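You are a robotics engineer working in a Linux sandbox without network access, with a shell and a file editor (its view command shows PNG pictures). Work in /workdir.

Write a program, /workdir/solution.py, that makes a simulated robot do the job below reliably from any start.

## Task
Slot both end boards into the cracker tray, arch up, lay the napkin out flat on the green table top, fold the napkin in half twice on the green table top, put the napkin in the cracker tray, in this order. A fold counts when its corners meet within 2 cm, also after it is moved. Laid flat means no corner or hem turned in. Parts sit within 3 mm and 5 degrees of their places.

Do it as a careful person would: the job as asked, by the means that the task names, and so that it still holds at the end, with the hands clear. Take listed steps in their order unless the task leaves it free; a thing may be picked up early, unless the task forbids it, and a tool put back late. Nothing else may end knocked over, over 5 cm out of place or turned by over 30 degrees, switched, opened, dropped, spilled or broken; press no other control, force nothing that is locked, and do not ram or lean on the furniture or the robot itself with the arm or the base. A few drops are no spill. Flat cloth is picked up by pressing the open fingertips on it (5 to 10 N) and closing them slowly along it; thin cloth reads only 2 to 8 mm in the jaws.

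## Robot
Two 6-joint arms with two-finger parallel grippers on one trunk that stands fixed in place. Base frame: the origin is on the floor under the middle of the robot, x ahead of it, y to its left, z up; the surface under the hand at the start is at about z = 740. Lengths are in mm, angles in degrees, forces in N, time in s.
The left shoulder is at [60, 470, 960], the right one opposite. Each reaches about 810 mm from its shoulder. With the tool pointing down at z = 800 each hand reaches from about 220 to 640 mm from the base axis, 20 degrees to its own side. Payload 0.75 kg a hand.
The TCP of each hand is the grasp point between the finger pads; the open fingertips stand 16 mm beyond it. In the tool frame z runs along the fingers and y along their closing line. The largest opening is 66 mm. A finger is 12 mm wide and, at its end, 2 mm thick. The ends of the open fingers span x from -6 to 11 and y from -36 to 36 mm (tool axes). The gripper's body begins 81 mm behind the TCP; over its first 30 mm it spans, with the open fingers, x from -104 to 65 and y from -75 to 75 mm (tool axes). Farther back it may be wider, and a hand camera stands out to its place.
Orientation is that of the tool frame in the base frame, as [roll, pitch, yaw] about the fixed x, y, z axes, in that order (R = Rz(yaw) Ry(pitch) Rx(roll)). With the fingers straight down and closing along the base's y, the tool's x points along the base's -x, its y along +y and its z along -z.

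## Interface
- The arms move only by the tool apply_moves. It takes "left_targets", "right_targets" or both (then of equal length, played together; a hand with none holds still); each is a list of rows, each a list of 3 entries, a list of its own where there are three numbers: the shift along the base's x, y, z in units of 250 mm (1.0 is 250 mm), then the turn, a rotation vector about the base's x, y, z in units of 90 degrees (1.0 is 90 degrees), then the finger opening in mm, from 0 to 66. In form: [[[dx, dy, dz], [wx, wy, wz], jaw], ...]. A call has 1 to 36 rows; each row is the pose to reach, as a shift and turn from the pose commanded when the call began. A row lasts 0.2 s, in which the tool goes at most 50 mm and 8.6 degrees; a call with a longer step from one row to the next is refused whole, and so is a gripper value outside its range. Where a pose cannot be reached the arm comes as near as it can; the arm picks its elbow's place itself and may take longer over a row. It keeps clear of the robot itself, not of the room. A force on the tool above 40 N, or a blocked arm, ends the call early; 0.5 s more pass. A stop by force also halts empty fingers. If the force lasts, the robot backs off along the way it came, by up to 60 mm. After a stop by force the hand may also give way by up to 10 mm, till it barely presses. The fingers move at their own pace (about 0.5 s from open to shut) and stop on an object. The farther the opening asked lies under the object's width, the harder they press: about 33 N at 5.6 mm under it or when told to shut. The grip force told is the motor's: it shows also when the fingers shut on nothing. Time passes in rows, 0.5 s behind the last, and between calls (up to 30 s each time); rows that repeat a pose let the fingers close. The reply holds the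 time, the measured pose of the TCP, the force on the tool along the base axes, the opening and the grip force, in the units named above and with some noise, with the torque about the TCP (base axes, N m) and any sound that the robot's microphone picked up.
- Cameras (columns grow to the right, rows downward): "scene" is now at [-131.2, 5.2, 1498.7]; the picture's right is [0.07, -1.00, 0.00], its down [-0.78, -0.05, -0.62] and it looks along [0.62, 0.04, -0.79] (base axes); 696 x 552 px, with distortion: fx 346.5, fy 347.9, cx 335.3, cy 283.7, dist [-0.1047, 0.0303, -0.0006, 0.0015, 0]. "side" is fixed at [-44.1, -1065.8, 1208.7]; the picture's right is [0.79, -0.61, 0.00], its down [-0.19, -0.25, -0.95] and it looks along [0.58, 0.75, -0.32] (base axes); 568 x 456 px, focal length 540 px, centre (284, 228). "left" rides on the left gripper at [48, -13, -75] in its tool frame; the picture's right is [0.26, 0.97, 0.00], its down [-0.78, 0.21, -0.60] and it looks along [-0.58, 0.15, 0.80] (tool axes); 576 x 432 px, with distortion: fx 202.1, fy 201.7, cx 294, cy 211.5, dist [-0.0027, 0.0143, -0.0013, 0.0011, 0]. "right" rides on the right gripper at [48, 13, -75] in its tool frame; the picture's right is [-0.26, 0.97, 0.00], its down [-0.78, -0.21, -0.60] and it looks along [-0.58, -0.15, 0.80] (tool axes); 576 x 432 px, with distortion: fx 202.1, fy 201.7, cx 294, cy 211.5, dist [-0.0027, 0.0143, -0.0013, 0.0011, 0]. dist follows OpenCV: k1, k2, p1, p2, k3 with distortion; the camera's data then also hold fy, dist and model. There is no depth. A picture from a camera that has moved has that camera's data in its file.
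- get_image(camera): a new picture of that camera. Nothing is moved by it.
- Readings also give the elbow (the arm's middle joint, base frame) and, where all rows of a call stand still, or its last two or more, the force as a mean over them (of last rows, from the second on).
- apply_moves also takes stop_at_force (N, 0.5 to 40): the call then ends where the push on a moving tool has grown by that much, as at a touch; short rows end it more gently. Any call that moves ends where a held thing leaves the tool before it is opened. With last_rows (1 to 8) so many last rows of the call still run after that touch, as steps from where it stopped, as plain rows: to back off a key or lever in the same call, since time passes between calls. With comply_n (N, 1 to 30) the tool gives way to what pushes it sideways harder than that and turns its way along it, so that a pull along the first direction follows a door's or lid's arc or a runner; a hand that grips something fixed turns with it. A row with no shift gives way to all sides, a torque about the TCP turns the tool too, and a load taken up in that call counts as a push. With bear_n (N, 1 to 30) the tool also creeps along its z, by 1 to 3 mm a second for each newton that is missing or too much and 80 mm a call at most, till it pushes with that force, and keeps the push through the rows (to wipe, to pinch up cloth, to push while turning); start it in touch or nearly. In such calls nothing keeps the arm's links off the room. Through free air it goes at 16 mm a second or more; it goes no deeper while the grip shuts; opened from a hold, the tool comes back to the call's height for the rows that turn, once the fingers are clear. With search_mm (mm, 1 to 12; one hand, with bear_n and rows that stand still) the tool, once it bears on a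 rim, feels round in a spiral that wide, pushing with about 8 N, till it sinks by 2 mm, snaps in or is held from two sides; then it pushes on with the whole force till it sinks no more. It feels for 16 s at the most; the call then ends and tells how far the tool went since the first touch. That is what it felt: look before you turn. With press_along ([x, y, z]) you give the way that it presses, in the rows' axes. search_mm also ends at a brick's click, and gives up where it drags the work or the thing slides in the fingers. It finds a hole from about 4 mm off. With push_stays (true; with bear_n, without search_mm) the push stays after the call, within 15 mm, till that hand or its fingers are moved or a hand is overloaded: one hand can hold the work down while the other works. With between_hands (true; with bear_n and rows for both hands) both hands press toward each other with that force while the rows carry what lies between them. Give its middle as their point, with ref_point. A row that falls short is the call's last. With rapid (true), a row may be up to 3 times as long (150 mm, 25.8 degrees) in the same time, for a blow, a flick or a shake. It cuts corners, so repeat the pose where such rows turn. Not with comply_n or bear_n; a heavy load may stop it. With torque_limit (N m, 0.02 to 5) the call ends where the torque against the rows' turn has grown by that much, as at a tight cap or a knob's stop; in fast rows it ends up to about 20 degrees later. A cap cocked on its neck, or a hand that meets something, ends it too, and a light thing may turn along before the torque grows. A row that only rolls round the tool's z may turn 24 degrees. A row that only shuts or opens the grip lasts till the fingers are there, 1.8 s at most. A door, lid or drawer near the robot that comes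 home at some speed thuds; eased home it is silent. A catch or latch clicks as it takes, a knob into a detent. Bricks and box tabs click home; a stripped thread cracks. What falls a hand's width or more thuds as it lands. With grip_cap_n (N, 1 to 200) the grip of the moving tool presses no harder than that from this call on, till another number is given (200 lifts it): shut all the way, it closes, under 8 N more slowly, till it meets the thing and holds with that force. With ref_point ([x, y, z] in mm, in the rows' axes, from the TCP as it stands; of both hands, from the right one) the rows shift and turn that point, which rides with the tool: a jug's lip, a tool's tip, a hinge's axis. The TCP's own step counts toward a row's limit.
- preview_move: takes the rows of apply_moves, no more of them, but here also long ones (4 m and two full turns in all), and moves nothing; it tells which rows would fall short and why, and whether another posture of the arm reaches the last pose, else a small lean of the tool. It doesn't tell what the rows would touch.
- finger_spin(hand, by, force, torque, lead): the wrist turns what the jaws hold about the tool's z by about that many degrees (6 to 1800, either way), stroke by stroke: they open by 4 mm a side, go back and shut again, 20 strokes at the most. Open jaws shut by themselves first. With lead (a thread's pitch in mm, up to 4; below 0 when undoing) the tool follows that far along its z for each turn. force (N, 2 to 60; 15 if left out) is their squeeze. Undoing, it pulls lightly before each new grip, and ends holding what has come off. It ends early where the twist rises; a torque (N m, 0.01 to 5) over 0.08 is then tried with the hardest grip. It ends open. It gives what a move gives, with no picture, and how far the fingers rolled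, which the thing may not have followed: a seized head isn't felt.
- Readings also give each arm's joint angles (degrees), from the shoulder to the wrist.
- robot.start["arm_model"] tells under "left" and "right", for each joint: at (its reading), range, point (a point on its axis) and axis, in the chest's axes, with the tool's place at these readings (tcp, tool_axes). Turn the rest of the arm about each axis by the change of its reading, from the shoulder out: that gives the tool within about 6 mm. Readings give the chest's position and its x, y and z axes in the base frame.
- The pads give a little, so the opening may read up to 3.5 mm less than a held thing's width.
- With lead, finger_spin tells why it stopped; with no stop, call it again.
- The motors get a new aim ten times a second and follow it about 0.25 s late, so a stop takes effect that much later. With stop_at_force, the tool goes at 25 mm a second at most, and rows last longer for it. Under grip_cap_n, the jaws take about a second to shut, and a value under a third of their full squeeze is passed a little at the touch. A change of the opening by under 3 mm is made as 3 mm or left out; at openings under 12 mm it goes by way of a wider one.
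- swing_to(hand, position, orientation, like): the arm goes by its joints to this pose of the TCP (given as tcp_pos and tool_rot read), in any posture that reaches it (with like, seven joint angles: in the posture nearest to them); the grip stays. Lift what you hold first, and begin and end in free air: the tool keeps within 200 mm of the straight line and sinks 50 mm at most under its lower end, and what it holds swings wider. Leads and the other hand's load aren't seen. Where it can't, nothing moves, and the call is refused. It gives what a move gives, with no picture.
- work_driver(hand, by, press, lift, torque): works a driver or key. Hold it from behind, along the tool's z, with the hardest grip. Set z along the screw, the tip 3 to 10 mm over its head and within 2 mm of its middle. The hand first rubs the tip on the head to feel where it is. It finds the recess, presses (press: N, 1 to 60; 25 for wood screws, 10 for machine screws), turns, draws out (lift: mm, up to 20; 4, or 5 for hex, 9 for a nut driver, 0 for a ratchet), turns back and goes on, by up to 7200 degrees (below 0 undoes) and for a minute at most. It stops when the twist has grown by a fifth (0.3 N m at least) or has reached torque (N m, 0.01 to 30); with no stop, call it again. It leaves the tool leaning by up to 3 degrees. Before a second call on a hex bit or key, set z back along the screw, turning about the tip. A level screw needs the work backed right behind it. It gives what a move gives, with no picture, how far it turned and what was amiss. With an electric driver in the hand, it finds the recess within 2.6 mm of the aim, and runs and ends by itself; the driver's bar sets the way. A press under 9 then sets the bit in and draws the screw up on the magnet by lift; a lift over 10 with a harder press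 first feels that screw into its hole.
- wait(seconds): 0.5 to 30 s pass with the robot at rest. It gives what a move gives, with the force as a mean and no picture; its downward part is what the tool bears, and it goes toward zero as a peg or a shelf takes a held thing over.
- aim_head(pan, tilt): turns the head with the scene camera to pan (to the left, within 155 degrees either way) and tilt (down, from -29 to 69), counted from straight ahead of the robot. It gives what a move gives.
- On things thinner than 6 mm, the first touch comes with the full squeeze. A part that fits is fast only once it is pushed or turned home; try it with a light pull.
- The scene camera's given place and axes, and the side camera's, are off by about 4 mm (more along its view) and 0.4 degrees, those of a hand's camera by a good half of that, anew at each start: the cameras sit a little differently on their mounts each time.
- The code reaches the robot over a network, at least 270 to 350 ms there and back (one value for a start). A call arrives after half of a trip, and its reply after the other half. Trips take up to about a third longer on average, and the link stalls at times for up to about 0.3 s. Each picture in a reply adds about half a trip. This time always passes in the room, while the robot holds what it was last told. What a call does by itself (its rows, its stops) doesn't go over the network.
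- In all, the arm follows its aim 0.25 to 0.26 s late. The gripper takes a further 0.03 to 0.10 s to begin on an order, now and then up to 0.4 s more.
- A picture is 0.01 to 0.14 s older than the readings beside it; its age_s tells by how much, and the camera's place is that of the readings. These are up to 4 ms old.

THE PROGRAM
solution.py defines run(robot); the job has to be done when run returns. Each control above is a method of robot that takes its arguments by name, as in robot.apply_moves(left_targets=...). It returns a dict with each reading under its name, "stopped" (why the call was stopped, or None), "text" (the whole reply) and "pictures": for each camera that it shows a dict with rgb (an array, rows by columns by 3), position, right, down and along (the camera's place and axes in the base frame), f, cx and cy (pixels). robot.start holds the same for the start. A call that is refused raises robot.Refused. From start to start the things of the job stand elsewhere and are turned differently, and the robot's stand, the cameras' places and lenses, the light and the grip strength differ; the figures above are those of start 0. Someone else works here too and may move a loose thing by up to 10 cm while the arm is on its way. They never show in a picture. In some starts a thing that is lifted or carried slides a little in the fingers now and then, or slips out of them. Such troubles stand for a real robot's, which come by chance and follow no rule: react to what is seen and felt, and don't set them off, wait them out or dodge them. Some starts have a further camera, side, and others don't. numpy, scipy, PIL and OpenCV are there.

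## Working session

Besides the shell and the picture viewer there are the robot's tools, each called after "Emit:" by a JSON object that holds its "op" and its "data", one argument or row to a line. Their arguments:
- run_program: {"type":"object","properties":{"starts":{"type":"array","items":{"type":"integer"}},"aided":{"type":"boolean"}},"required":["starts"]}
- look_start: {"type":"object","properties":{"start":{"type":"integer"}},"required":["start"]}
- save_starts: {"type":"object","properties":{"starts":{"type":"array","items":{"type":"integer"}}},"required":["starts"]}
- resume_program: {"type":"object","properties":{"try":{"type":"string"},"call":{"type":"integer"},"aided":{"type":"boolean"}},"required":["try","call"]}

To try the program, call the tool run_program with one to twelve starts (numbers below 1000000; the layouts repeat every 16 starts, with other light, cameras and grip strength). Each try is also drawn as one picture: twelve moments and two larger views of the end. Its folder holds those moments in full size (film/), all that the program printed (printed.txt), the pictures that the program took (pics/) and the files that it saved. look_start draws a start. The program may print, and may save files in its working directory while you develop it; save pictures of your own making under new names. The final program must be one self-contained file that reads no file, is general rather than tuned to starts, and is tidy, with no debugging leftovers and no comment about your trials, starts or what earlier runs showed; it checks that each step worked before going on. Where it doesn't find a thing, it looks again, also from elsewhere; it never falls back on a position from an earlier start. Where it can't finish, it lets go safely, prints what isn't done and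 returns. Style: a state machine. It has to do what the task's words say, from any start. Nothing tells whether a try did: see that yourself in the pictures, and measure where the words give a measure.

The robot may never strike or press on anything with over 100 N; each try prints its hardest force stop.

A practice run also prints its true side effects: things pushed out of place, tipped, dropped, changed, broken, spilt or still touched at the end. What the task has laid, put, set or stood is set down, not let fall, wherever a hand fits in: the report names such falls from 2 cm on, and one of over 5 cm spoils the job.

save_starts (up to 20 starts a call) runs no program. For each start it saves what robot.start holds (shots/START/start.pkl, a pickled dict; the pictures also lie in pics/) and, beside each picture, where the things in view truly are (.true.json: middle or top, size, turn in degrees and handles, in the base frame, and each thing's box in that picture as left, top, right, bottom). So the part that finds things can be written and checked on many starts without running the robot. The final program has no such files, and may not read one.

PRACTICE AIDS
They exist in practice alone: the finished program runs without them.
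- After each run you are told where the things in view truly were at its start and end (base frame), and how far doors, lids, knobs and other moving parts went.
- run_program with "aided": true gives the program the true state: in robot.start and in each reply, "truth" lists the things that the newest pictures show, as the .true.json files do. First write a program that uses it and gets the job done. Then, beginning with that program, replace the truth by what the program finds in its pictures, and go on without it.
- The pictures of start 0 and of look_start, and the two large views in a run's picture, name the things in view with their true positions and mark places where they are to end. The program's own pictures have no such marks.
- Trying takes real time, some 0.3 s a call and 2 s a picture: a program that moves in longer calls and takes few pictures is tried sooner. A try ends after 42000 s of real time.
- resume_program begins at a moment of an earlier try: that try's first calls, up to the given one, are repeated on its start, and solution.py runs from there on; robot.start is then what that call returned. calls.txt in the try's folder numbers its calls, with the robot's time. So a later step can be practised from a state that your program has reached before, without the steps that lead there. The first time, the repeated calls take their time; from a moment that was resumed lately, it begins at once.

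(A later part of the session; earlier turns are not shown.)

Emit:
{"op": "run_program", "data": {
  "starts": [1009,1025,1041,1057,1073,1089,1105,1015,1010,1011,1013,1008],
  "aided": true
}}

```text
start 1009: the program ran to its end; ended at 1663 s after 653 calls; force stops 0; side effects: none; picture: runs/098_start1009/film.png
truly, at the start (base frame, mm): cracker tray middle [449.0, -191.0, 761.0], turned -166.0 degrees; end board middle [701.0, -272.0, 775.0], turned -118.0 degrees; end board middle [740.0, -292.0, 775.0], turned -118.0 degrees; napkin middle [422.0, 371.0, 758.0], its own corners [[381.0, 409.0, 741.0], [324.0, 338.0, 741.0], [523.0, 323.0, 741.0], [490.0, 479.0, 741.0]], 28% lying open; green table top top [645.0, 40.0, 740.0], turned -90.0 degrees; cracker tray top [449.0, -191.0, 748.0], turned -166.0 degrees; pineapple pulp bundle middle [415.0, -740.0, 763.0], turned -90.0 degrees; small saucer middle [415.0, -740.0, 748.0], turned -90.0 degrees; juice glass middle [395.0, -855.0, 765.0], turned -90.0 degrees; wooden piston middle [450.0, -635.0, 763.0], turned -90.0 degrees; perforated sleeve middle [585.0, -665.0, 775.0], turned -90.0 degrees; juice pan middle [569.0, -815.0, 753.0], turned -90.0 degrees; leaflet middle [785.0, 128.0, 873.0], turned -72.0 degrees
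truly, at the end (base frame, mm): cracker tray middle [450.0, -189.0, 761.0], turned -167.0 degrees; end board middle [425.0, -76.0, 777.0], turned -167.0 degrees; end board middle [477.0, -302.0, 777.0], turned -167.0 degrees; napkin middle [403.0, 87.0, 748.0], its own corners [[453.0, 88.0, 748.0], [359.0, 9.0, 750.0], [327.0, 253.0, 741.0], [375.0, 190.0, 741.0]], 39% lying open; green table top top [645.0, 40.0, 740.0], turned -90.0 degrees; cracker tray top [450.0, -189.0, 748.0], turned -167.0 degrees; wooden piston middle [450.0, -635.0, 763.0], turned -90.0 degrees; pineapple pulp bundle middle [415.0, -740.0, 763.0], turned -90.0 degrees; small saucer middle [415.0, -740.0, 748.0], turned -90.0 degrees
orient; fetch board; seat board; fetch board; seat board; setback: Setback('the board did not go into its slot')
count boards; seat board; setback: Setback('the board did not go into its slot')
count boards; seat board; spread; drag; spread; hang; spread; hang; draw back; tug; spread; hang; draw back; tug; spread; shove; draw back; tug; spread; shove; draw back; tug; spread; hang; draw back; tug; spread; shove; draw back; tug; spread; smooth; spread; turn bias; spread; shove; draw back; tug; spread; turn bias; spread; shove; draw back; tug; spread; turn; spread; hang; spread; hang; draw back; tug; spread; fold; check fold; aim; check fold; aim; check fold; aim; check fold; gather; The napkin's corners do not meet; laying it out again.
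spread; peel; spread; hang; drag; spread; drag; spread; hang; spread; hang; spread; hang; draw back; tug; spread; fold; check fold; aim; check fold; aim; check fold; aim; check fold; gather; The napkin's corners do not meet; laying it out again.
spread; peel; spread; hang; drag; spread; drag; spread; hang; spread; hang; spread; hang; spread; 
bb??dhhuhuiuiuhuiumBiuBiuthhuFaaagphddhhhuFaaagphddhhh$ 1  [ 79 123 129 182 208 246]
calls 653 sim 1663 real 3050

start 1025: the program ran to its end; ended at 1842 s after 708 calls; force stops 0; side effects: none; picture: runs/098_start1025/film.png
truly, at the start (base frame, mm): cracker tray middle [449.0, -191.0, 761.0], turned -166.0 degrees; end board middle [701.0, -272.0, 775.0], turned -118.0 degrees; end board middle [740.0, -292.0, 775.0], turned -118.0 degrees; napkin middle [422.0, 371.0, 758.0], its own corners [[381.0, 409.0, 741.0], [324.0, 338.0, 741.0], [523.0, 323.0, 741.0], [490.0, 479.0, 741.0]], 28% lying open; green table top top [645.0, 40.0, 740.0], turned -90.0 degrees; cracker tray top [449.0, -191.0, 748.0], turned -166.0 degrees; pineapple pulp bundle middle [415.0, -740.0, 763.0], turned -90.0 degrees; small saucer middle [415.0, -740.0, 748.0], turned -90.0 degrees; juice glass middle [395.0, -855.0, 765.0], turned -90.0 degrees; wooden piston middle [450.0, -635.0, 763.0], turned -90.0 degrees; perforated sleeve middle [585.0, -665.0, 775.0], turned -90.0 degrees; juice pan middle [569.0, -815.0, 753.0], turned -90.0 degrees
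truly, at the end (base frame, mm): cracker tray middle [453.0, -189.0, 761.0], turned -166.0 degrees; end board middle [426.0, -76.0, 777.0], turned -166.0 degrees; end board middle [482.0, -302.0, 777.0], turned -167.0 degrees; napkin middle [447.0, 109.0, 747.0], its own corners [[576.0, -38.0, 743.0], [429.0, -17.0, 753.0], [390.0, 274.0, 754.0], [599.0, 246.0, 750.0]], 63% lying open; green table top top [645.0, 40.0, 740.0], turned -90.0 degrees; cracker tray top [453.0, -189.0, 748.0], turned -166.0 degrees; wooden piston middle [450.0, -635.0, 763.0], turned -90.0 degrees; pineapple pulp bundle middle [415.0, -740.0, 763.0], turned -90.0 degrees; small saucer middle [415.0, -740.0, 748.0], turned -90.0 degrees
orient; fetch board; seat board; fetch board; seat board; setback: Setback('the board did not go into its slot')
count boards; seat board; setback: Setback("a pose is out of the right arm's reach")
count boards; seat board; setback: Setback('the board did not go into its slot')
count boards; seat board; spread; drag; spread; hang; spread; hang; spread; hang; draw back; tug; spread; shove; draw back; tug; spread; shove; draw back; tug; spread; hang; draw back; tug; spread; shove; draw back; tug; spread; smooth; spread; turn bias; spread; shove; draw back; tug; spread; turn; spread; shove; draw back; tug; spread; shove; draw back; tug; spread; hang; draw back; tug; spread; turn; spread; shove; draw back; tug; spread; smooth; spread; turn bias; spread; shove; draw back; tug; spread; turn; spread; shove; draw back; tug; spread; fold; check fold; aim; check fold; aim; check fold; aim; check fold; gather; check fold; aim; check fold; iron; check fold; iron; check fold; gather; check fold; stow; aim; check fold; stow; aim; check fold; stow; spread; peel; spread; hang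; drag; spread; drag; spread; hang; setback: Setback('the napkin slipped from the fingers')
set down; spread; peel; spread; drag; spread; hang; spread; hang; spread; 
bb???dhhhuiuiuhuiumBiutiuiuhutiumBiutiuFaaagaIIgTaTaTphddh!pdhh$ 1  [149 211 285 294 313 363]
calls 708 sim 1841 real 3096

start 1041: the program ran to its end; ended at 962 s after 390 calls; force stops 0; side effects: none; picture: runs/098_start1041/film.png
truly, at the start (base frame, mm): cracker tray middle [449.0, -191.0, 761.0], turned -166.0 degrees; end board middle [701.0, -272.0, 775.0], turned -118.0 degrees; end board middle [740.0, -292.0, 775.0], turned -118.0 degrees; napkin middle [422.0, 371.0, 758.0], its own corners [[381.0, 409.0, 741.0], [324.0, 338.0, 741.0], [523.0, 323.0, 741.0], [490.0, 479.0, 741.0]], 28% lying open; green table top top [645.0, 40.0, 740.0], turned -90.0 degrees; cracker tray top [449.0, -191.0, 748.0], turned -166.0 degrees; pineapple pulp bundle middle [415.0, -740.0, 763.0], turned -90.0 degrees; small saucer middle [415.0, -740.0, 748.0], turned -90.0 degrees; wooden piston middle [450.0, -635.0, 763.0], turned -90.0 degrees; juice glass middle [395.0, -855.0, 765.0], turned -90.0 degrees; perforated sleeve middle [585.0, -665.0, 775.0], turned -90.0 degrees; juice pan middle [569.0, -815.0, 753.0], turned -90.0 degrees; leaflet middle [785.0, 128.0, 873.0], turned -72.0 degrees
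truly, at the end (base frame, mm): cracker tray middle [455.0, -198.0, 761.0], turned -165.0 degrees; end board middle [426.0, -85.0, 777.0], turned -165.0 degrees; end board middle [485.0, -309.0, 777.0], turned -165.0 degrees; napkin middle [448.0, -216.0, 752.0], its own corners [[511.0, -109.0, 749.0], [502.0, -109.0, 749.0], [510.0, -127.0, 752.0], [514.0, -127.0, 751.0]], 26% lying open; green table top top [645.0, 40.0, 740.0], turned -90.0 degrees; cracker tray top [455.0, -198.0, 748.0], turned -165.0 degrees; wooden piston middle [450.0, -635.0, 763.0], turned -90.0 degrees; pineapple pulp bundle middle [415.0, -740.0, 763.0], turned -90.0 degrees; small saucer middle [415.0, -740.0, 748.0], turned -90.0 degrees
orient; fetch board; seat board; fetch board; seat board; spread; drag; spread; hang; spread; hang; spread; hang; draw back; tug; spread; shove; draw back; tug; spread; turn; spread; shove; draw back; tug; spread; shove; draw back; tug; spread; hang; draw back; tug; spread; fold; check fold; aim; check fold; aim; check fold; aim; check fold; gather; check fold; iron; check fold; aim; check fold; iron; check fold; gather; check fold; stow; aim; check fold; stow; inspect; tidy; 
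bbdhhhuiutiuiuhuFaaagIaIgTaTy 4 0.26 d [ 4  9 18 18 20 22]
calls 390 sim 962 real 1592

start 1057: the program ran to its end; ended at 1877 s after 767 calls; force stops 0; side effects: party napkin on the floor; picture: runs/098_start1057/film.png
truly, at the start (base frame, mm): cracker tray middle [449.0, -191.0, 761.0], turned -166.0 degrees; end board middle [701.0, -272.0, 775.0], turned -118.0 degrees; end board middle [740.0, -292.0, 775.0], turned -118.0 degrees; napkin middle [422.0, 370.0, 758.0], its own corners [[381.0, 408.0, 741.0], [324.0, 338.0, 741.0], [523.0, 322.0, 741.0], [490.0, 478.0, 741.0]], 28% lying open; green table top top [645.0, 40.0, 740.0], turned -90.0 degrees; cracker tray top [449.0, -191.0, 748.0], turned -166.0 degrees; pineapple pulp bundle middle [415.0, -740.0, 763.0], turned -90.0 degrees; small saucer middle [415.0, -740.0, 748.0], turned -90.0 degrees; wooden piston middle [450.0, -635.0, 763.0], turned -90.0 degrees; juice glass middle [395.0, -855.0, 765.0], turned -90.0 degrees; perforated sleeve middle [585.0, -665.0, 775.0], turned -90.0 degrees; juice pan middle [569.0, -815.0, 753.0], turned -90.0 degrees; press frame middle [522.0, -1040.0, 858.0], turned -90.0 degrees
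truly, at the end (base frame, mm): cracker tray middle [452.0, -192.0, 761.0], turned -167.0 degrees; end board middle [426.0, -78.0, 777.0], turned -166.0 degrees; end board middle [479.0, -304.0, 777.0], turned -167.0 degrees; napkin middle [321.0, 165.0, 10.0], its own corners [[330.0, 44.0, 2.0], [315.0, 360.0, 10.0], [401.0, 212.0, 1.0], [287.0, -17.0, 1.0]], 31% lying open; green table top top [645.0, 40.0, 740.0], turned -90.0 degrees; cracker tray top [452.0, -192.0, 748.0], turned -167.0 degrees; wooden piston middle [450.0, -635.0, 763.0], turned -90.0 degrees; pineapple pulp bundle middle [415.0, -740.0, 763.0], turned -90.0 degrees; small saucer middle [415.0, -740.0, 748.0], turned -90.0 degrees
 napkin')
set down; spread; hang; setback: Setback('the fingers did not get hold of the napkin')
set down; spread; hang; setback: Setback('the fingers did not get hold of the napkin')
set down; spread; hang; setback: Setback('the fingers did not get hold of the napkin')
set down; spread; drag; spread; drag; spread; hang; setback: Setback('the fingers did not get hold of the napkin')
set down; spread; hang; setback: Setback('the fingers did not get hold of the napkin')
set down; spread; hang; spread; hang; draw back; tug; spread; turn; spread; shove; draw back; tug; spread; smooth; spread; turn bias; spread; shove; draw back; tug; spread; shove; draw back; tug; spread; hang; draw back; tug; spread; shove; draw back; tug; spread; smooth; spread; turn bias; spread; shove; draw back; tug; spread; turn; spread; shove; hang; spread; hang; draw back; tug; spread; fold; check fold; aim; check fold; aim; check fold; aim; check fold; aim; check fold; gather; check fold; iron; check fold; iron; check fold; gather; The napkin's corners do not meet; laying it out again.
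spread; peel; spread; hang; drag; spread; drag; spread; hang; drag; spread; drag; spread; hang; spread; hang; spread; hang; setback: Setback('the napkin slipped from the fingers')
set down; spread; hang; draw back; setback: Setback('the napkin is not to be seen')
set down; spread; setback: Setback('the napkin is not to be seen')
set down; spread; setback: Setback('the napkin is not to be seen')
set down; spread; setback: Setback('the napkin is not to be seen')
set down; spread; setback: Setback('the napkin is not to be seen')
set down; spread; setback: Setback('the napkin is not to be seen')
set down; spread; setback: Setback('the napkin is not to be seen')
set down; spread; setback: Setback('the napkin is not to be seen')
set down; spread; setback: Setback('the napkin is not to be seen')
set down; spread; setback: Setback('the napkin is not to be seen')
set down; spread; setback: Setback('the napkin is not to be seen')
set down; spread; setback: Setback('the napkin is not to be seen')
set down; spread; setback: Setback('the napkin is not to be seen')
set down; spread; setback: Setback('the napkin is not to be seen')
set down; spread; setback: Setback('the napkin is not to be seen')
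set down; spread; setback: Setback('the napkin is not to be seen')
give up; 
bbdhhh!h!ddh!h!h!h!ddh!h!hhutiumBiuiuhuiumBiutihhuFaaaagIIgphddhddhhh!h!!!!!!!!!!!!!!!!g 1  [ 75 171 182 256 316 378]
calls 767 sim 1877 real 3202

start 1073: the program ran to its end; ended at 1669 s after 666 calls; force stops 0; side effects: none; picture: runs/098_start1073/film.png
truly, at the start (base frame, mm): cracker tray middle [449.0, -191.0, 761.0], turned -166.0 degrees; end board middle [701.0, -272.0, 775.0], turned -118.0 degrees; end board middle [740.0, -292.0, 775.0], turned -118.0 degrees; napkin middle [422.0, 371.0, 758.0], its own corners [[381.0, 409.0, 741.0], [324.0, 338.0, 741.0], [523.0, 323.0, 741.0], [490.0, 479.0, 741.0]], 28% lying open; green table top top [645.0, 40.0, 740.0], turned -90.0 degrees; cracker tray top [449.0, -191.0, 748.0], turned -166.0 degrees; pineapple pulp bundle middle [415.0, -740.0, 763.0], turned -90.0 degrees; small saucer middle [415.0, -740.0, 748.0], turned -90.0 degrees; wooden piston middle [450.0, -635.0, 763.0], turned -90.0 degrees; juice glass middle [395.0, -855.0, 765.0], turned -90.0 degrees; perforated sleeve middle [585.0, -665.0, 775.0], turned -90.0 degrees; juice pan middle [569.0, -815.0, 753.0], turned -90.0 degrees
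truly, at the end (base frame, mm): cracker tray middle [449.0, -191.0, 761.0], turned -167.0 degrees; end board middle [423.0, -78.0, 777.0], turned -167.0 degrees; end board middle [476.0, -303.0, 777.0], turned 13.0 degrees; napkin middle [315.0, 98.0, 665.0], its own corners [[287.0, 259.0, 516.0], [406.0, 247.0, 756.0], [413.0, -11.0, 741.0], [261.0, -2.0, 522.0]], 33% lying open; green table top top [645.0, 40.0, 740.0], turned -90.0 degrees; cracker tray top [449.0, -191.0, 748.0], turned -167.0 degrees; wooden piston middle [450.0, -635.0, 763.0], turned -90.0 degrees; pineapple pulp bundle middle [415.0, -740.0, 763.0], turned -90.0 degrees; small saucer middle [415.0, -740.0, 748.0], turned -90.0 degrees
orient; fetch board; seat board; fetch board; setback: Setback('the board slipped from the fingers')
count boards; find board; pass board; take back; seat board; spread; drag; spread; hang; spread; hang; spread; hang; spread; shove; draw back; tug; spread; hang; draw back; tug; spread; hang; draw back; tug; spread; turn; spread; shove; draw back; tug; spread; fold; check fold; aim; check fold; aim; check fold; aim; check fold; aim; check fold; gather; check fold; iron; check fold; iron; check fold; gather; check fold; stow; aim; check fold; stow; aim; check fold; stow; spread; peel; spread; drag; spread; hang; spread; hang; spread; hang; spread; hang; spread; shove; draw back; tug; spread; fold; check fold; aim; check fold; aim; check fold; aim; check fold; gather; check fold; iron; check fold; aim; check fold; iron; check fold; aim; check fold; gather; aim; check fold; gather; spread; peel; spread; hang; drag; spread; drag; spread; hang; draw back; 
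bb?fptdhhhiuhuhutiuFaaaagIIgTaTaTpdhhhhiuFaaagIaIagagphddh$ 1  [259 262 267 268 371 373]
calls 666 sim 1668 real 3032

start 1089: the program ran to its end; ended at 482 s after 290 calls; force stops 0; side effects: party napkin on the floor; picture: runs/098_start1089/film.png
truly, at the start (base frame, mm): cracker tray middle [449.0, -191.0, 761.0], turned -166.0 degrees; end board middle [701.0, -272.0, 775.0], turned -118.0 degrees; end board middle [740.0, -292.0, 775.0], turned -118.0 degrees; napkin middle [422.0, 370.0, 758.0], its own corners [[381.0, 408.0, 741.0], [324.0, 338.0, 741.0], [523.0, 322.0, 741.0], [490.0, 478.0, 741.0]], 28% lying open; green table top top [645.0, 40.0, 740.0], turned -90.0 degrees; cracker tray top [449.0, -191.0, 748.0], turned -166.0 degrees; pineapple pulp bundle middle [415.0, -740.0, 763.0], turned -90.0 degrees; small saucer middle [415.0, -740.0, 748.0], turned -90.0 degrees; juice glass middle [395.0, -855.0, 765.0], turned -90.0 degrees; wooden piston middle [450.0, -635.0, 763.0], turned -90.0 degrees; perforated sleeve middle [585.0, -665.0, 775.0], turned -90.0 degrees; juice pan middle [569.0, -815.0, 753.0], turned -90.0 degrees
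truly, at the end (base frame, mm): cracker tray middle [456.0, -186.0, 761.0], turned -167.0 degrees; end board middle [430.0, -72.0, 777.0], turned -167.0 degrees; end board middle [482.0, -298.0, 777.0], turned -167.0 degrees; napkin middle [273.0, 206.0, 11.0], its own corners [[326.0, 262.0, 41.0], [323.0, 183.0, 2.0], [354.0, 47.0, 1.0], [353.0, 171.0, 3.0]], 27% lying open; green table top top [645.0, 40.0, 740.0], turned -90.0 degrees; cracker tray top [456.0, -186.0, 748.0], turned -167.0 degrees; wooden piston middle [450.0, -635.0, 763.0], turned -90.0 degrees; pineapple pulp bundle middle [415.0, -740.0, 763.0], turned -90.0 degrees; small saucer middle [415.0, -740.0, 748.0], turned -90.0 degrees
orient; fetch board; seat board; setback: Setback('the board did not go into its slot')
count boards; seat board; fetch board; seat board; spread; drag; spread; hang; spread; hang; draw back; spread; setback: Setback('the napkin is not to be seen')
set down; spread; setback: Setback('the napkin is not to be seen')
set down; spread; setback: Setback('the napkin is not to be seen')
set down; spread; setback: Setback('the napkin is not to be seen')
set down; spread; setback: Setback('the napkin is not to be seen')
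set down; spread; setback: Setback('the napkin is not to be seen')
set down; spread; setback: Setback('the napkin is not to be seen')
set down; spread; setback: Setback('the napkin is not to be seen')
set down; spread; setback: Setback('the napkin is not to be seen')
set down; spread; setback: Setback('the napkin is not to be seen')
set down; spread; setback: Setback('the napkin is not to be seen')
set down; spread; setback: Setback('the napkin is not to be seen')
set down; spread; setback: Setback('the napkin is not to be seen')
set down; spread; setback: Setback('the napkin is not to be seen')
set down; spread; setback: Setback('the napkin is not to be seen')
set down; spread; setback: Setback('the napkin is not to be seen')
set down; spread; setback: Setback('the napkin is not to be seen')
set down; spread; setback: Setback('the napkin is not to be seen')
set down; spread; setback: Setback('the napkin is not to be seen')
set down; spread; setback: Setback('the napkin is not to be seen')
set down; spread; setback: Setback('the napkin is not to be seen')
set down; spread; setback: Setback('the napkin is not to be seen')
set down; spread; setback: Setback('the napkin is not to be seen')
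set down; spread; setback: Setback('the napkin is not to be seen')
set down; spread; setback: Setback('the napkin is not to be seen')
give up; 
b?bdhh!!!!!!!!!!!!!!!!!!!!!!!!!g 1  [ 32  88 102 124 139 220]
calls 290 sim 482 real 684

start 1105: the program ran to its end; ended at 502 s after 296 calls; force stops 0; side effects: party napkin on the floor; picture: runs/098_start1105/film.png
truly, at the start (base frame, mm): cracker tray middle [449.0, -191.0, 761.0], turned -166.0 degrees; end board middle [701.0, -272.0, 775.0], turned -118.0 degrees; end board middle [740.0, -292.0, 775.0], turned -118.0 degrees; napkin middle [422.0, 370.0, 758.0], its own corners [[381.0, 408.0, 741.0], [324.0, 338.0, 741.0], [523.0, 322.0, 741.0], [490.0, 478.0, 741.0]], 28% lying open; green table top top [645.0, 40.0, 740.0], turned -90.0 degrees; cracker tray top [449.0, -191.0, 748.0], turned -166.0 degrees; pineapple pulp bundle middle [415.0, -740.0, 763.0], turned -90.0 degrees; small saucer middle [415.0, -740.0, 748.0], turned -90.0 degrees; juice glass middle [395.0, -855.0, 765.0], turned -90.0 degrees; wooden piston middle [450.0, -635.0, 763.0], turned -90.0 degrees; perforated sleeve middle [585.0, -665.0, 775.0], turned -90.0 degrees; juice pan middle [569.0, -815.0, 753.0], turned -90.0 degrees
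truly, at the end (base frame, mm): cracker tray middle [453.0, -194.0, 761.0], turned -167.0 degrees; end board middle [428.0, -80.0, 777.0], turned -167.0 degrees; end board middle [479.0, -306.0, 777.0], turned 13.0 degrees; napkin middle [323.0, 223.0, 11.0], its own corners [[345.0, 431.0, 1.0], [362.0, 324.0, 1.0], [352.0, 20.0, 24.0], [365.0, 127.0, 6.0]], 34% lying open; green table top top [645.0, 40.0, 740.0], turned -90.0 degrees; cracker tray top [453.0, -194.0, 748.0], turned -167.0 degrees; wooden piston middle [450.0, -635.0, 763.0], turned -90.0 degrees; pineapple pulp bundle middle [415.0, -740.0, 763.0], turned -90.0 degrees; small saucer middle [415.0, -740.0, 748.0], turned -90.0 degrees
orient; fetch board; seat board; fetch board; seat board; setback: Setback('the board did not go into its slot')
count boards; seat board; setback: Setback('the board did not go into its slot')
count boards; seat board; spread; drag; spread; hang; spread; hang; draw back; setback: Setback('the napkin is not to be seen')
set down; spread; setback: Setback('the napkin is not to be seen')
set down; spread; setback: Setback('the napkin is not to be seen')
set down; spread; setback: Setback('the napkin is not to be seen')
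set down; spread; setback: Setback('the napkin is not to be seen')
set down; spread; setback: Setback('the napkin is not to be seen')
set down; spread; setback: Setback('the napkin is not to be seen')
set down; spread; setback: Setback('the napkin is not to be seen')
set down; spread; setback: Setback('the napkin is not to be seen')
set down; spread; setback: Setback('the napkin is not to be seen')
set down; spread; setback: Setback('the napkin is not to be seen')
set down; spread; setback: Setback('the napkin is not to be seen')
set down; spread; setback: Setback('the napkin is not to be seen')
set down; spread; setback: Setback('the napkin is not to be seen')
set down; spread; setback: Setback('the napkin is not to be seen')
set down; spread; setback: Setback('the napkin is not to be seen')
set down; spread; setback: Setback('the napkin is not to be seen')
set down; spread; setback: Setback('the napkin is not to be seen')
set down; spread; setback: Setback('the napkin is not to be seen')
set down; spread; setback: Setback('the napkin is not to be seen')
set down; spread; setback: Setback('the napkin is not to be seen')
set down; spread; setback: Setback('the napkin is not to be seen')
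set down; spread; setback: Setback('the napkin is not to be seen')
set down; spread; setback: Setback('the napkin is not to be seen')
set down; spread; setback: Setback('the napkin is not to be seen')
give up; 
bb??dhh!!!!!!!!!!!!!!!!!!!!!!!!!g 1  [108 109 197 305 305 412]
calls 296 sim 502 real 694

start 1015: the program ran to its end; ended at 634 s after 278 calls; force stops 0; side effects: none; picture: runs/098_start1015/film.png
truly, at the start (base frame, mm): cracker tray middle [462.0, -347.0, 761.0], turned 92.0 degrees; end board middle [663.0, -233.0, 775.0], turned -81.0 degrees; end board middle [706.0, -226.0, 775.0], turned -81.0 degrees; napkin middle [449.0, 323.0, 758.0], its own corners [[412.0, 355.0, 741.0], [344.0, 310.0, 742.0], [527.0, 256.0, 741.0], [544.0, 413.0, 741.0]], 28% lying open; green table top top [645.0, 40.0, 740.0], turned -90.0 degrees; cracker tray top [462.0, -347.0, 748.0], turned 92.0 degrees; pineapple pulp bundle middle [415.0, -740.0, 763.0], turned -90.0 degrees; small saucer middle [415.0, -740.0, 748.0], turned -90.0 degrees; juice glass middle [395.0, -855.0, 765.0], turned -90.0 degrees; wooden piston middle [450.0, -635.0, 763.0], turned -90.0 degrees; perforated sleeve middle [585.0, -665.0, 775.0], turned -90.0 degrees; juice pan middle [569.0, -815.0, 753.0], turned -90.0 degrees; press frame middle [522.0, -1040.0, 858.0], turned -90.0 degrees
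truly, at the end (base frame, mm): cracker tray middle [467.0, -345.0, 761.0], turned 93.0 degrees; end board middle [351.0, -352.0, 777.0], turned -87.0 degrees; end board middle [582.0, -339.0, 777.0], turned -87.0 degrees; napkin middle [488.0, -362.0, 753.0], its own corners [[420.0, -264.0, 754.0], [423.0, -283.0, 754.0], [428.0, -268.0, 765.0], [414.0, -276.0, 749.0]], 24% lying open; green table top top [645.0, 40.0, 740.0], turned -90.0 degrees; cracker tray top [467.0, -345.0, 748.0], turned 93.0 degrees; wooden piston middle [450.0, -635.0, 763.0], turned -90.0 degrees; pineapple pulp bundle middle [415.0, -740.0, 763.0], turned -90.0 degrees; small saucer middle [415.0, -740.0, 748.0], turned -90.0 degrees
orient; fetch board; seat board; fetch board; seat board; spread; drag; spread; hang; spread; hang; spread; turn; spread; shove; draw back; spread; fold; check fold; aim; check fold; aim; check fold; aim; check fold; gather; check fold; iron; check fold; iron; check fold; gather; check fold; stow; inspect; tidy; 
bbdhhtiFaaagIIgTy 4 0.24 d [12 14 14 19 19 23]
calls 278 sim 634 real 1130

start 1010: the program ran to its end; ended at 620 s after 264 calls; force stops 0; side effects: none; picture: runs/098_start1010/film.png
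truly, at the start (base frame, mm): cracker tray middle [420.0, -344.0, 761.0], turned 176.0 degrees; end board middle [635.0, -310.0, 775.0], turned -120.0 degrees; end board middle [673.0, -332.0, 775.0], turned -120.0 degrees; napkin middle [454.0, 333.0, 758.0], its own corners [[426.0, 385.0, 741.0], [341.0, 343.0, 741.0], [533.0, 252.0, 741.0], [528.0, 413.0, 743.0]], 29% lying open; green table top top [595.0, 40.0, 740.0], turned -90.0 degrees; cracker tray top [420.0, -344.0, 748.0], turned 176.0 degrees; pineapple pulp bundle middle [365.0, -740.0, 763.0], turned -90.0 degrees; small saucer middle [365.0, -740.0, 748.0], turned -90.0 degrees; juice glass middle [345.0, -855.0, 765.0], turned -90.0 degrees; wooden piston middle [400.0, -635.0, 763.0], turned -90.0 degrees; perforated sleeve middle [535.0, -665.0, 775.0], turned -90.0 degrees; juice pan middle [519.0, -815.0, 753.0], turned -90.0 degrees; leaflet middle [723.0, 115.0, 873.0], turned -78.0 degrees; press frame middle [472.0, -1040.0, 858.0], turned -90.0 degrees
truly, at the end (base frame, mm): cracker tray middle [417.0, -348.0, 761.0], turned 176.0 degrees; end board middle [408.0, -463.0, 777.0], turned -4.0 degrees; end board middle [426.0, -232.0, 777.0], turned -4.0 degrees; napkin middle [436.0, -361.0, 751.0], its own corners [[361.0, -267.0, 758.0], [375.0, -268.0, 752.0], [365.0, -273.0, 760.0], [361.0, -270.0, 756.0]], 25% lying open; green table top top [595.0, 40.0, 740.0], turned -90.0 degrees; cracker tray top [417.0, -348.0, 748.0], turned 176.0 degrees; wooden piston middle [400.0, -635.0, 763.0], turned -90.0 degrees; pineapple pulp bundle middle [365.0, -740.0, 763.0], turned -90.0 degrees; small saucer middle [365.0, -740.0, 748.0], turned -90.0 degrees; perforated sleeve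 middle [535.0, -665.0, 775.0], turned -90.0 degrees
orient; fetch board; seat board; fetch board; seat board; spread; drag; spread; hang; spread; peel; hang; spread; turn; spread; shove; draw back; spread; fold; check fold; aim; check fold; aim; check fold; aim; check fold; gather; check fold; iron; check fold; iron; check fold; gather; check fold; stow; inspect; tidy; 
bbdhphtiFaaagIIgTy 4 0.25 d [ 4  6  7 14 15 15]
calls 264 sim 620 real 1136

start 1011: the program ran to its end; ended at 617 s after 261 calls; force stops 0; side effects: none; picture: runs/098_start1011/film.png
truly, at the start (base frame, mm): cracker tray middle [424.0, -257.0, 761.0], turned -95.0 degrees; end board middle [646.0, -157.0, 775.0], turned -86.0 degrees; end board middle [690.0, -154.0, 775.0], turned -86.0 degrees; napkin middle [503.0, 403.0, 756.0], its own corners [[456.0, 439.0, 740.0], [428.0, 330.0, 741.0], [617.0, 362.0, 741.0], [582.0, 530.0, 741.0]], 32% lying open; green table top top [595.0, 90.0, 740.0], turned -90.0 degrees; cracker tray top [424.0, -257.0, 748.0], turned -95.0 degrees; pineapple pulp bundle middle [365.0, -690.0, 763.0], turned -90.0 degrees; small saucer middle [365.0, -690.0, 748.0], turned -90.0 degrees; juice glass middle [345.0, -805.0, 765.0], turned -90.0 degrees; wooden piston middle [400.0, -585.0, 763.0], turned -90.0 degrees; perforated sleeve middle [535.0, -615.0, 775.0], turned -90.0 degrees; juice pan middle [519.0, -765.0, 753.0], turned -90.0 degrees; press frame middle [472.0, -990.0, 858.0], turned -90.0 degrees
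truly, at the end (base frame, mm): cracker tray middle [427.0, -255.0, 761.0], turned -94.0 degrees; end board middle [311.0, -247.0, 777.0], turned -94.0 degrees; end board middle [542.0, -262.0, 777.0], turned -94.0 degrees; napkin middle [445.0, -266.0, 751.0], its own corners [[370.0, -173.0, 749.0], [380.0, -173.0, 751.0], [373.0, -179.0, 752.0], [369.0, -175.0, 749.0]], 26% lying open; green table top top [595.0, 90.0, 740.0], turned -90.0 degrees; cracker tray top [427.0, -255.0, 748.0], turned -94.0 degrees; wooden piston middle [400.0, -585.0, 763.0], turned -90.0 degrees; pineapple pulp bundle middle [365.0, -690.0, 763.0], turned -90.0 degrees; small saucer middle [365.0, -690.0, 748.0], turned -90.0 degrees; perforated sleeve middle [535.0, -615.0, 775.0], turned -90.0 degrees; juice glass middle [345.0, -805.0, 765.0], turned -90.0 degrees
orient; fetch board; seat board; fetch board; seat board; spread; drag; spread; hang; spread; turn; spread; shove; draw back; spread; turn; spread; shove; draw back; spread; fold; check fold; aim; check fold; aim; check fold; aim; check fold; gather; check fold; iron; check fold; iron; check fold; gather; check fold; stow; inspect; tidy; 
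bbdhtitiFaaagIIgTy 4 0.26 d [ 2  6  7  9 10 11]
calls 261 sim 617 real 1008

start 1013: the program ran to its end; ended at 1762 s after 663 calls; force stops 0; side effects: none; picture: runs/098_start1013/film.png
truly, at the start (base frame, mm): cracker tray middle [412.0, -325.0, 761.0], turned -97.0 degrees; end board middle [634.0, -233.0, 775.0], turned -101.0 degrees; end board middle [677.0, -242.0, 775.0], turned -101.0 degrees; napkin middle [461.0, 363.0, 758.0], its own corners [[439.0, 423.0, 741.0], [358.0, 369.0, 744.0], [551.0, 301.0, 741.0], [537.0, 446.0, 741.0]], 24% lying open; green table top top [595.0, 40.0, 740.0], turned -90.0 degrees; cracker tray top [412.0, -325.0, 748.0], turned -97.0 degrees; pineapple pulp bundle middle [365.0, -740.0, 763.0], turned -90.0 degrees; small saucer middle [365.0, -740.0, 748.0], turned -90.0 degrees; wooden piston middle [400.0, -635.0, 763.0], turned -90.0 degrees; juice glass middle [345.0, -855.0, 765.0], turned -90.0 degrees; perforated sleeve middle [535.0, -665.0, 775.0], turned -90.0 degrees; juice pan middle [519.0, -815.0, 753.0], turned -90.0 degrees; press frame middle [472.0, -1040.0, 858.0], turned -90.0 degrees
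truly, at the end (base frame, mm): cracker tray middle [414.0, -324.0, 761.0], turned -97.0 degrees; end board middle [298.0, -310.0, 777.0], turned -97.0 degrees; end board middle [529.0, -336.0, 777.0], turned -97.0 degrees; napkin middle [432.0, -340.0, 753.0], its own corners [[362.0, -243.0, 750.0], [372.0, -245.0, 754.0], [362.0, -251.0, 755.0], [364.0, -245.0, 749.0]], 24% lying open; green table top top [595.0, 40.0, 740.0], turned -90.0 degrees; cracker tray top [414.0, -324.0, 748.0], turned -97.0 degrees; wooden piston middle [400.0, -635.0, 763.0], turned -90.0 degrees; pineapple pulp bundle middle [365.0, -740.0, 763.0], turned -90.0 degrees; small saucer middle [365.0, -740.0, 748.0], turned -90.0 degrees; perforated sleeve middle [535.0, -665.0, 775.0], turned -90.0 degrees
orient; fetch board; seat board; fetch board; seat board; spread; drag; spread; hang; spread; turn; spread; shove; draw back; spread; turn bias; spread; shove; draw back; spread; fold; check fold; aim; check fold; aim; check fold; aim; check fold; gather; The napkin's corners do not meet; laying it out again.
spread; peel; spread; drag; spread; hang; spread; hang; spread; hang; setback: Setback('the napkin slipped from the fingers')
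set down; spread; hang; spread; drag; spread; drag; spread; hang; spread; shove; draw back; spread; fold; check fold; aim; check fold; aim; check fold; aim; check fold; gather; check fold; iron; check fold; iron; check fold; gather; check fold; stow; inspect; tidy; The napkin's corners have come apart; laying it out again.
spread; retrieve; set down; spread; peel; hang; spread; hang; spread; shove; draw back; spread; turn; spread; shove; draw back; spread; turn bias; spread; shove; draw back; spread; fold; check fold; aim; check fold; aim; check fold; aim; check fold; gather; check fold; iron; check fold; iron; check fold; gather; check fold; stow; inspect; tidy; 
bbdhtiBiFaaagpdhhh!hddhiFaaagIIgTyr!phhitiBiFaaagIIgTy 4 0.24 d [ 3  9  9  9 11 12]
calls 663 sim 1762 real 3290

start 1008: the program ran to its end; ended at 639 s after 275 calls; force stops 0; side effects: none; picture: runs/098_start1008/film.png
truly, at the start (base frame, mm): cracker tray middle [418.0, -350.0, 761.0], turned -8.0 degrees; end board middle [612.0, -293.0, 775.0], turned -100.0 degrees; end board middle [655.0, -301.0, 775.0], turned -100.0 degrees; napkin middle [425.0, 376.0, 759.0], its own corners [[376.0, 390.0, 740.0], [350.0, 308.0, 741.0], [526.0, 376.0, 741.0], [437.0, 501.0, 741.0]], 28% lying open; green table top top [595.0, 40.0, 740.0], turned -90.0 degrees; cracker tray top [418.0, -350.0, 748.0], turned -8.0 degrees; pineapple pulp bundle middle [365.0, -740.0, 763.0], turned -90.0 degrees; small saucer middle [365.0, -740.0, 748.0], turned -90.0 degrees; juice glass middle [345.0, -855.0, 765.0], turned -90.0 degrees; wooden piston middle [400.0, -635.0, 763.0], turned -90.0 degrees; perforated sleeve middle [535.0, -665.0, 775.0], turned -90.0 degrees; juice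 pan middle [519.0, -815.0, 753.0], turned -90.0 degrees; press frame middle [472.0, -1040.0, 858.0], turned -90.0 degrees
truly, at the end (base frame, mm): cracker tray middle [413.0, -353.0, 761.0], turned -10.0 degrees; end board middle [393.0, -466.0, 777.0], turned -10.0 degrees; end board middle [432.0, -238.0, 777.0], turned -10.0 degrees; napkin middle [421.0, -364.0, 751.0], its own corners [[351.0, -269.0, 750.0], [358.0, -268.0, 750.0], [355.0, -274.0, 751.0], [351.0, -271.0, 749.0]], 26% lying open; green table top top [595.0, 40.0, 740.0], turned -90.0 degrees; cracker tray top [413.0, -353.0, 748.0], turned -10.0 degrees; wooden piston middle [400.0, -635.0, 763.0], turned -90.0 degrees; pineapple pulp bundle middle [365.0, -740.0, 763.0], turned -90.0 degrees; small saucer middle [365.0, -740.0, 748.0], turned -90.0 degrees; perforated sleeve middle [535.0, -665.0, 775.0], turned -90.0 degrees
orient; fetch board; seat board; setback: Setback('the board did not go into its slot')
count boards; seat board; fetch board; seat board; spread; drag; spread; hang; spread; turn; spread; shove; draw back; spread; turn bias; spread; shove; draw back; spread; fold; check fold; aim; check fold; aim; check fold; aim; check fold; gather; check fold; iron; check fold; iron; check fold; gather; check fold; stow; inspect; tidy; 
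b?bdhtiBiFaaagIIgTy 4  open 0.26 d [2 5 6 7 7 8]
calls 275 sim 639 real 1084
```

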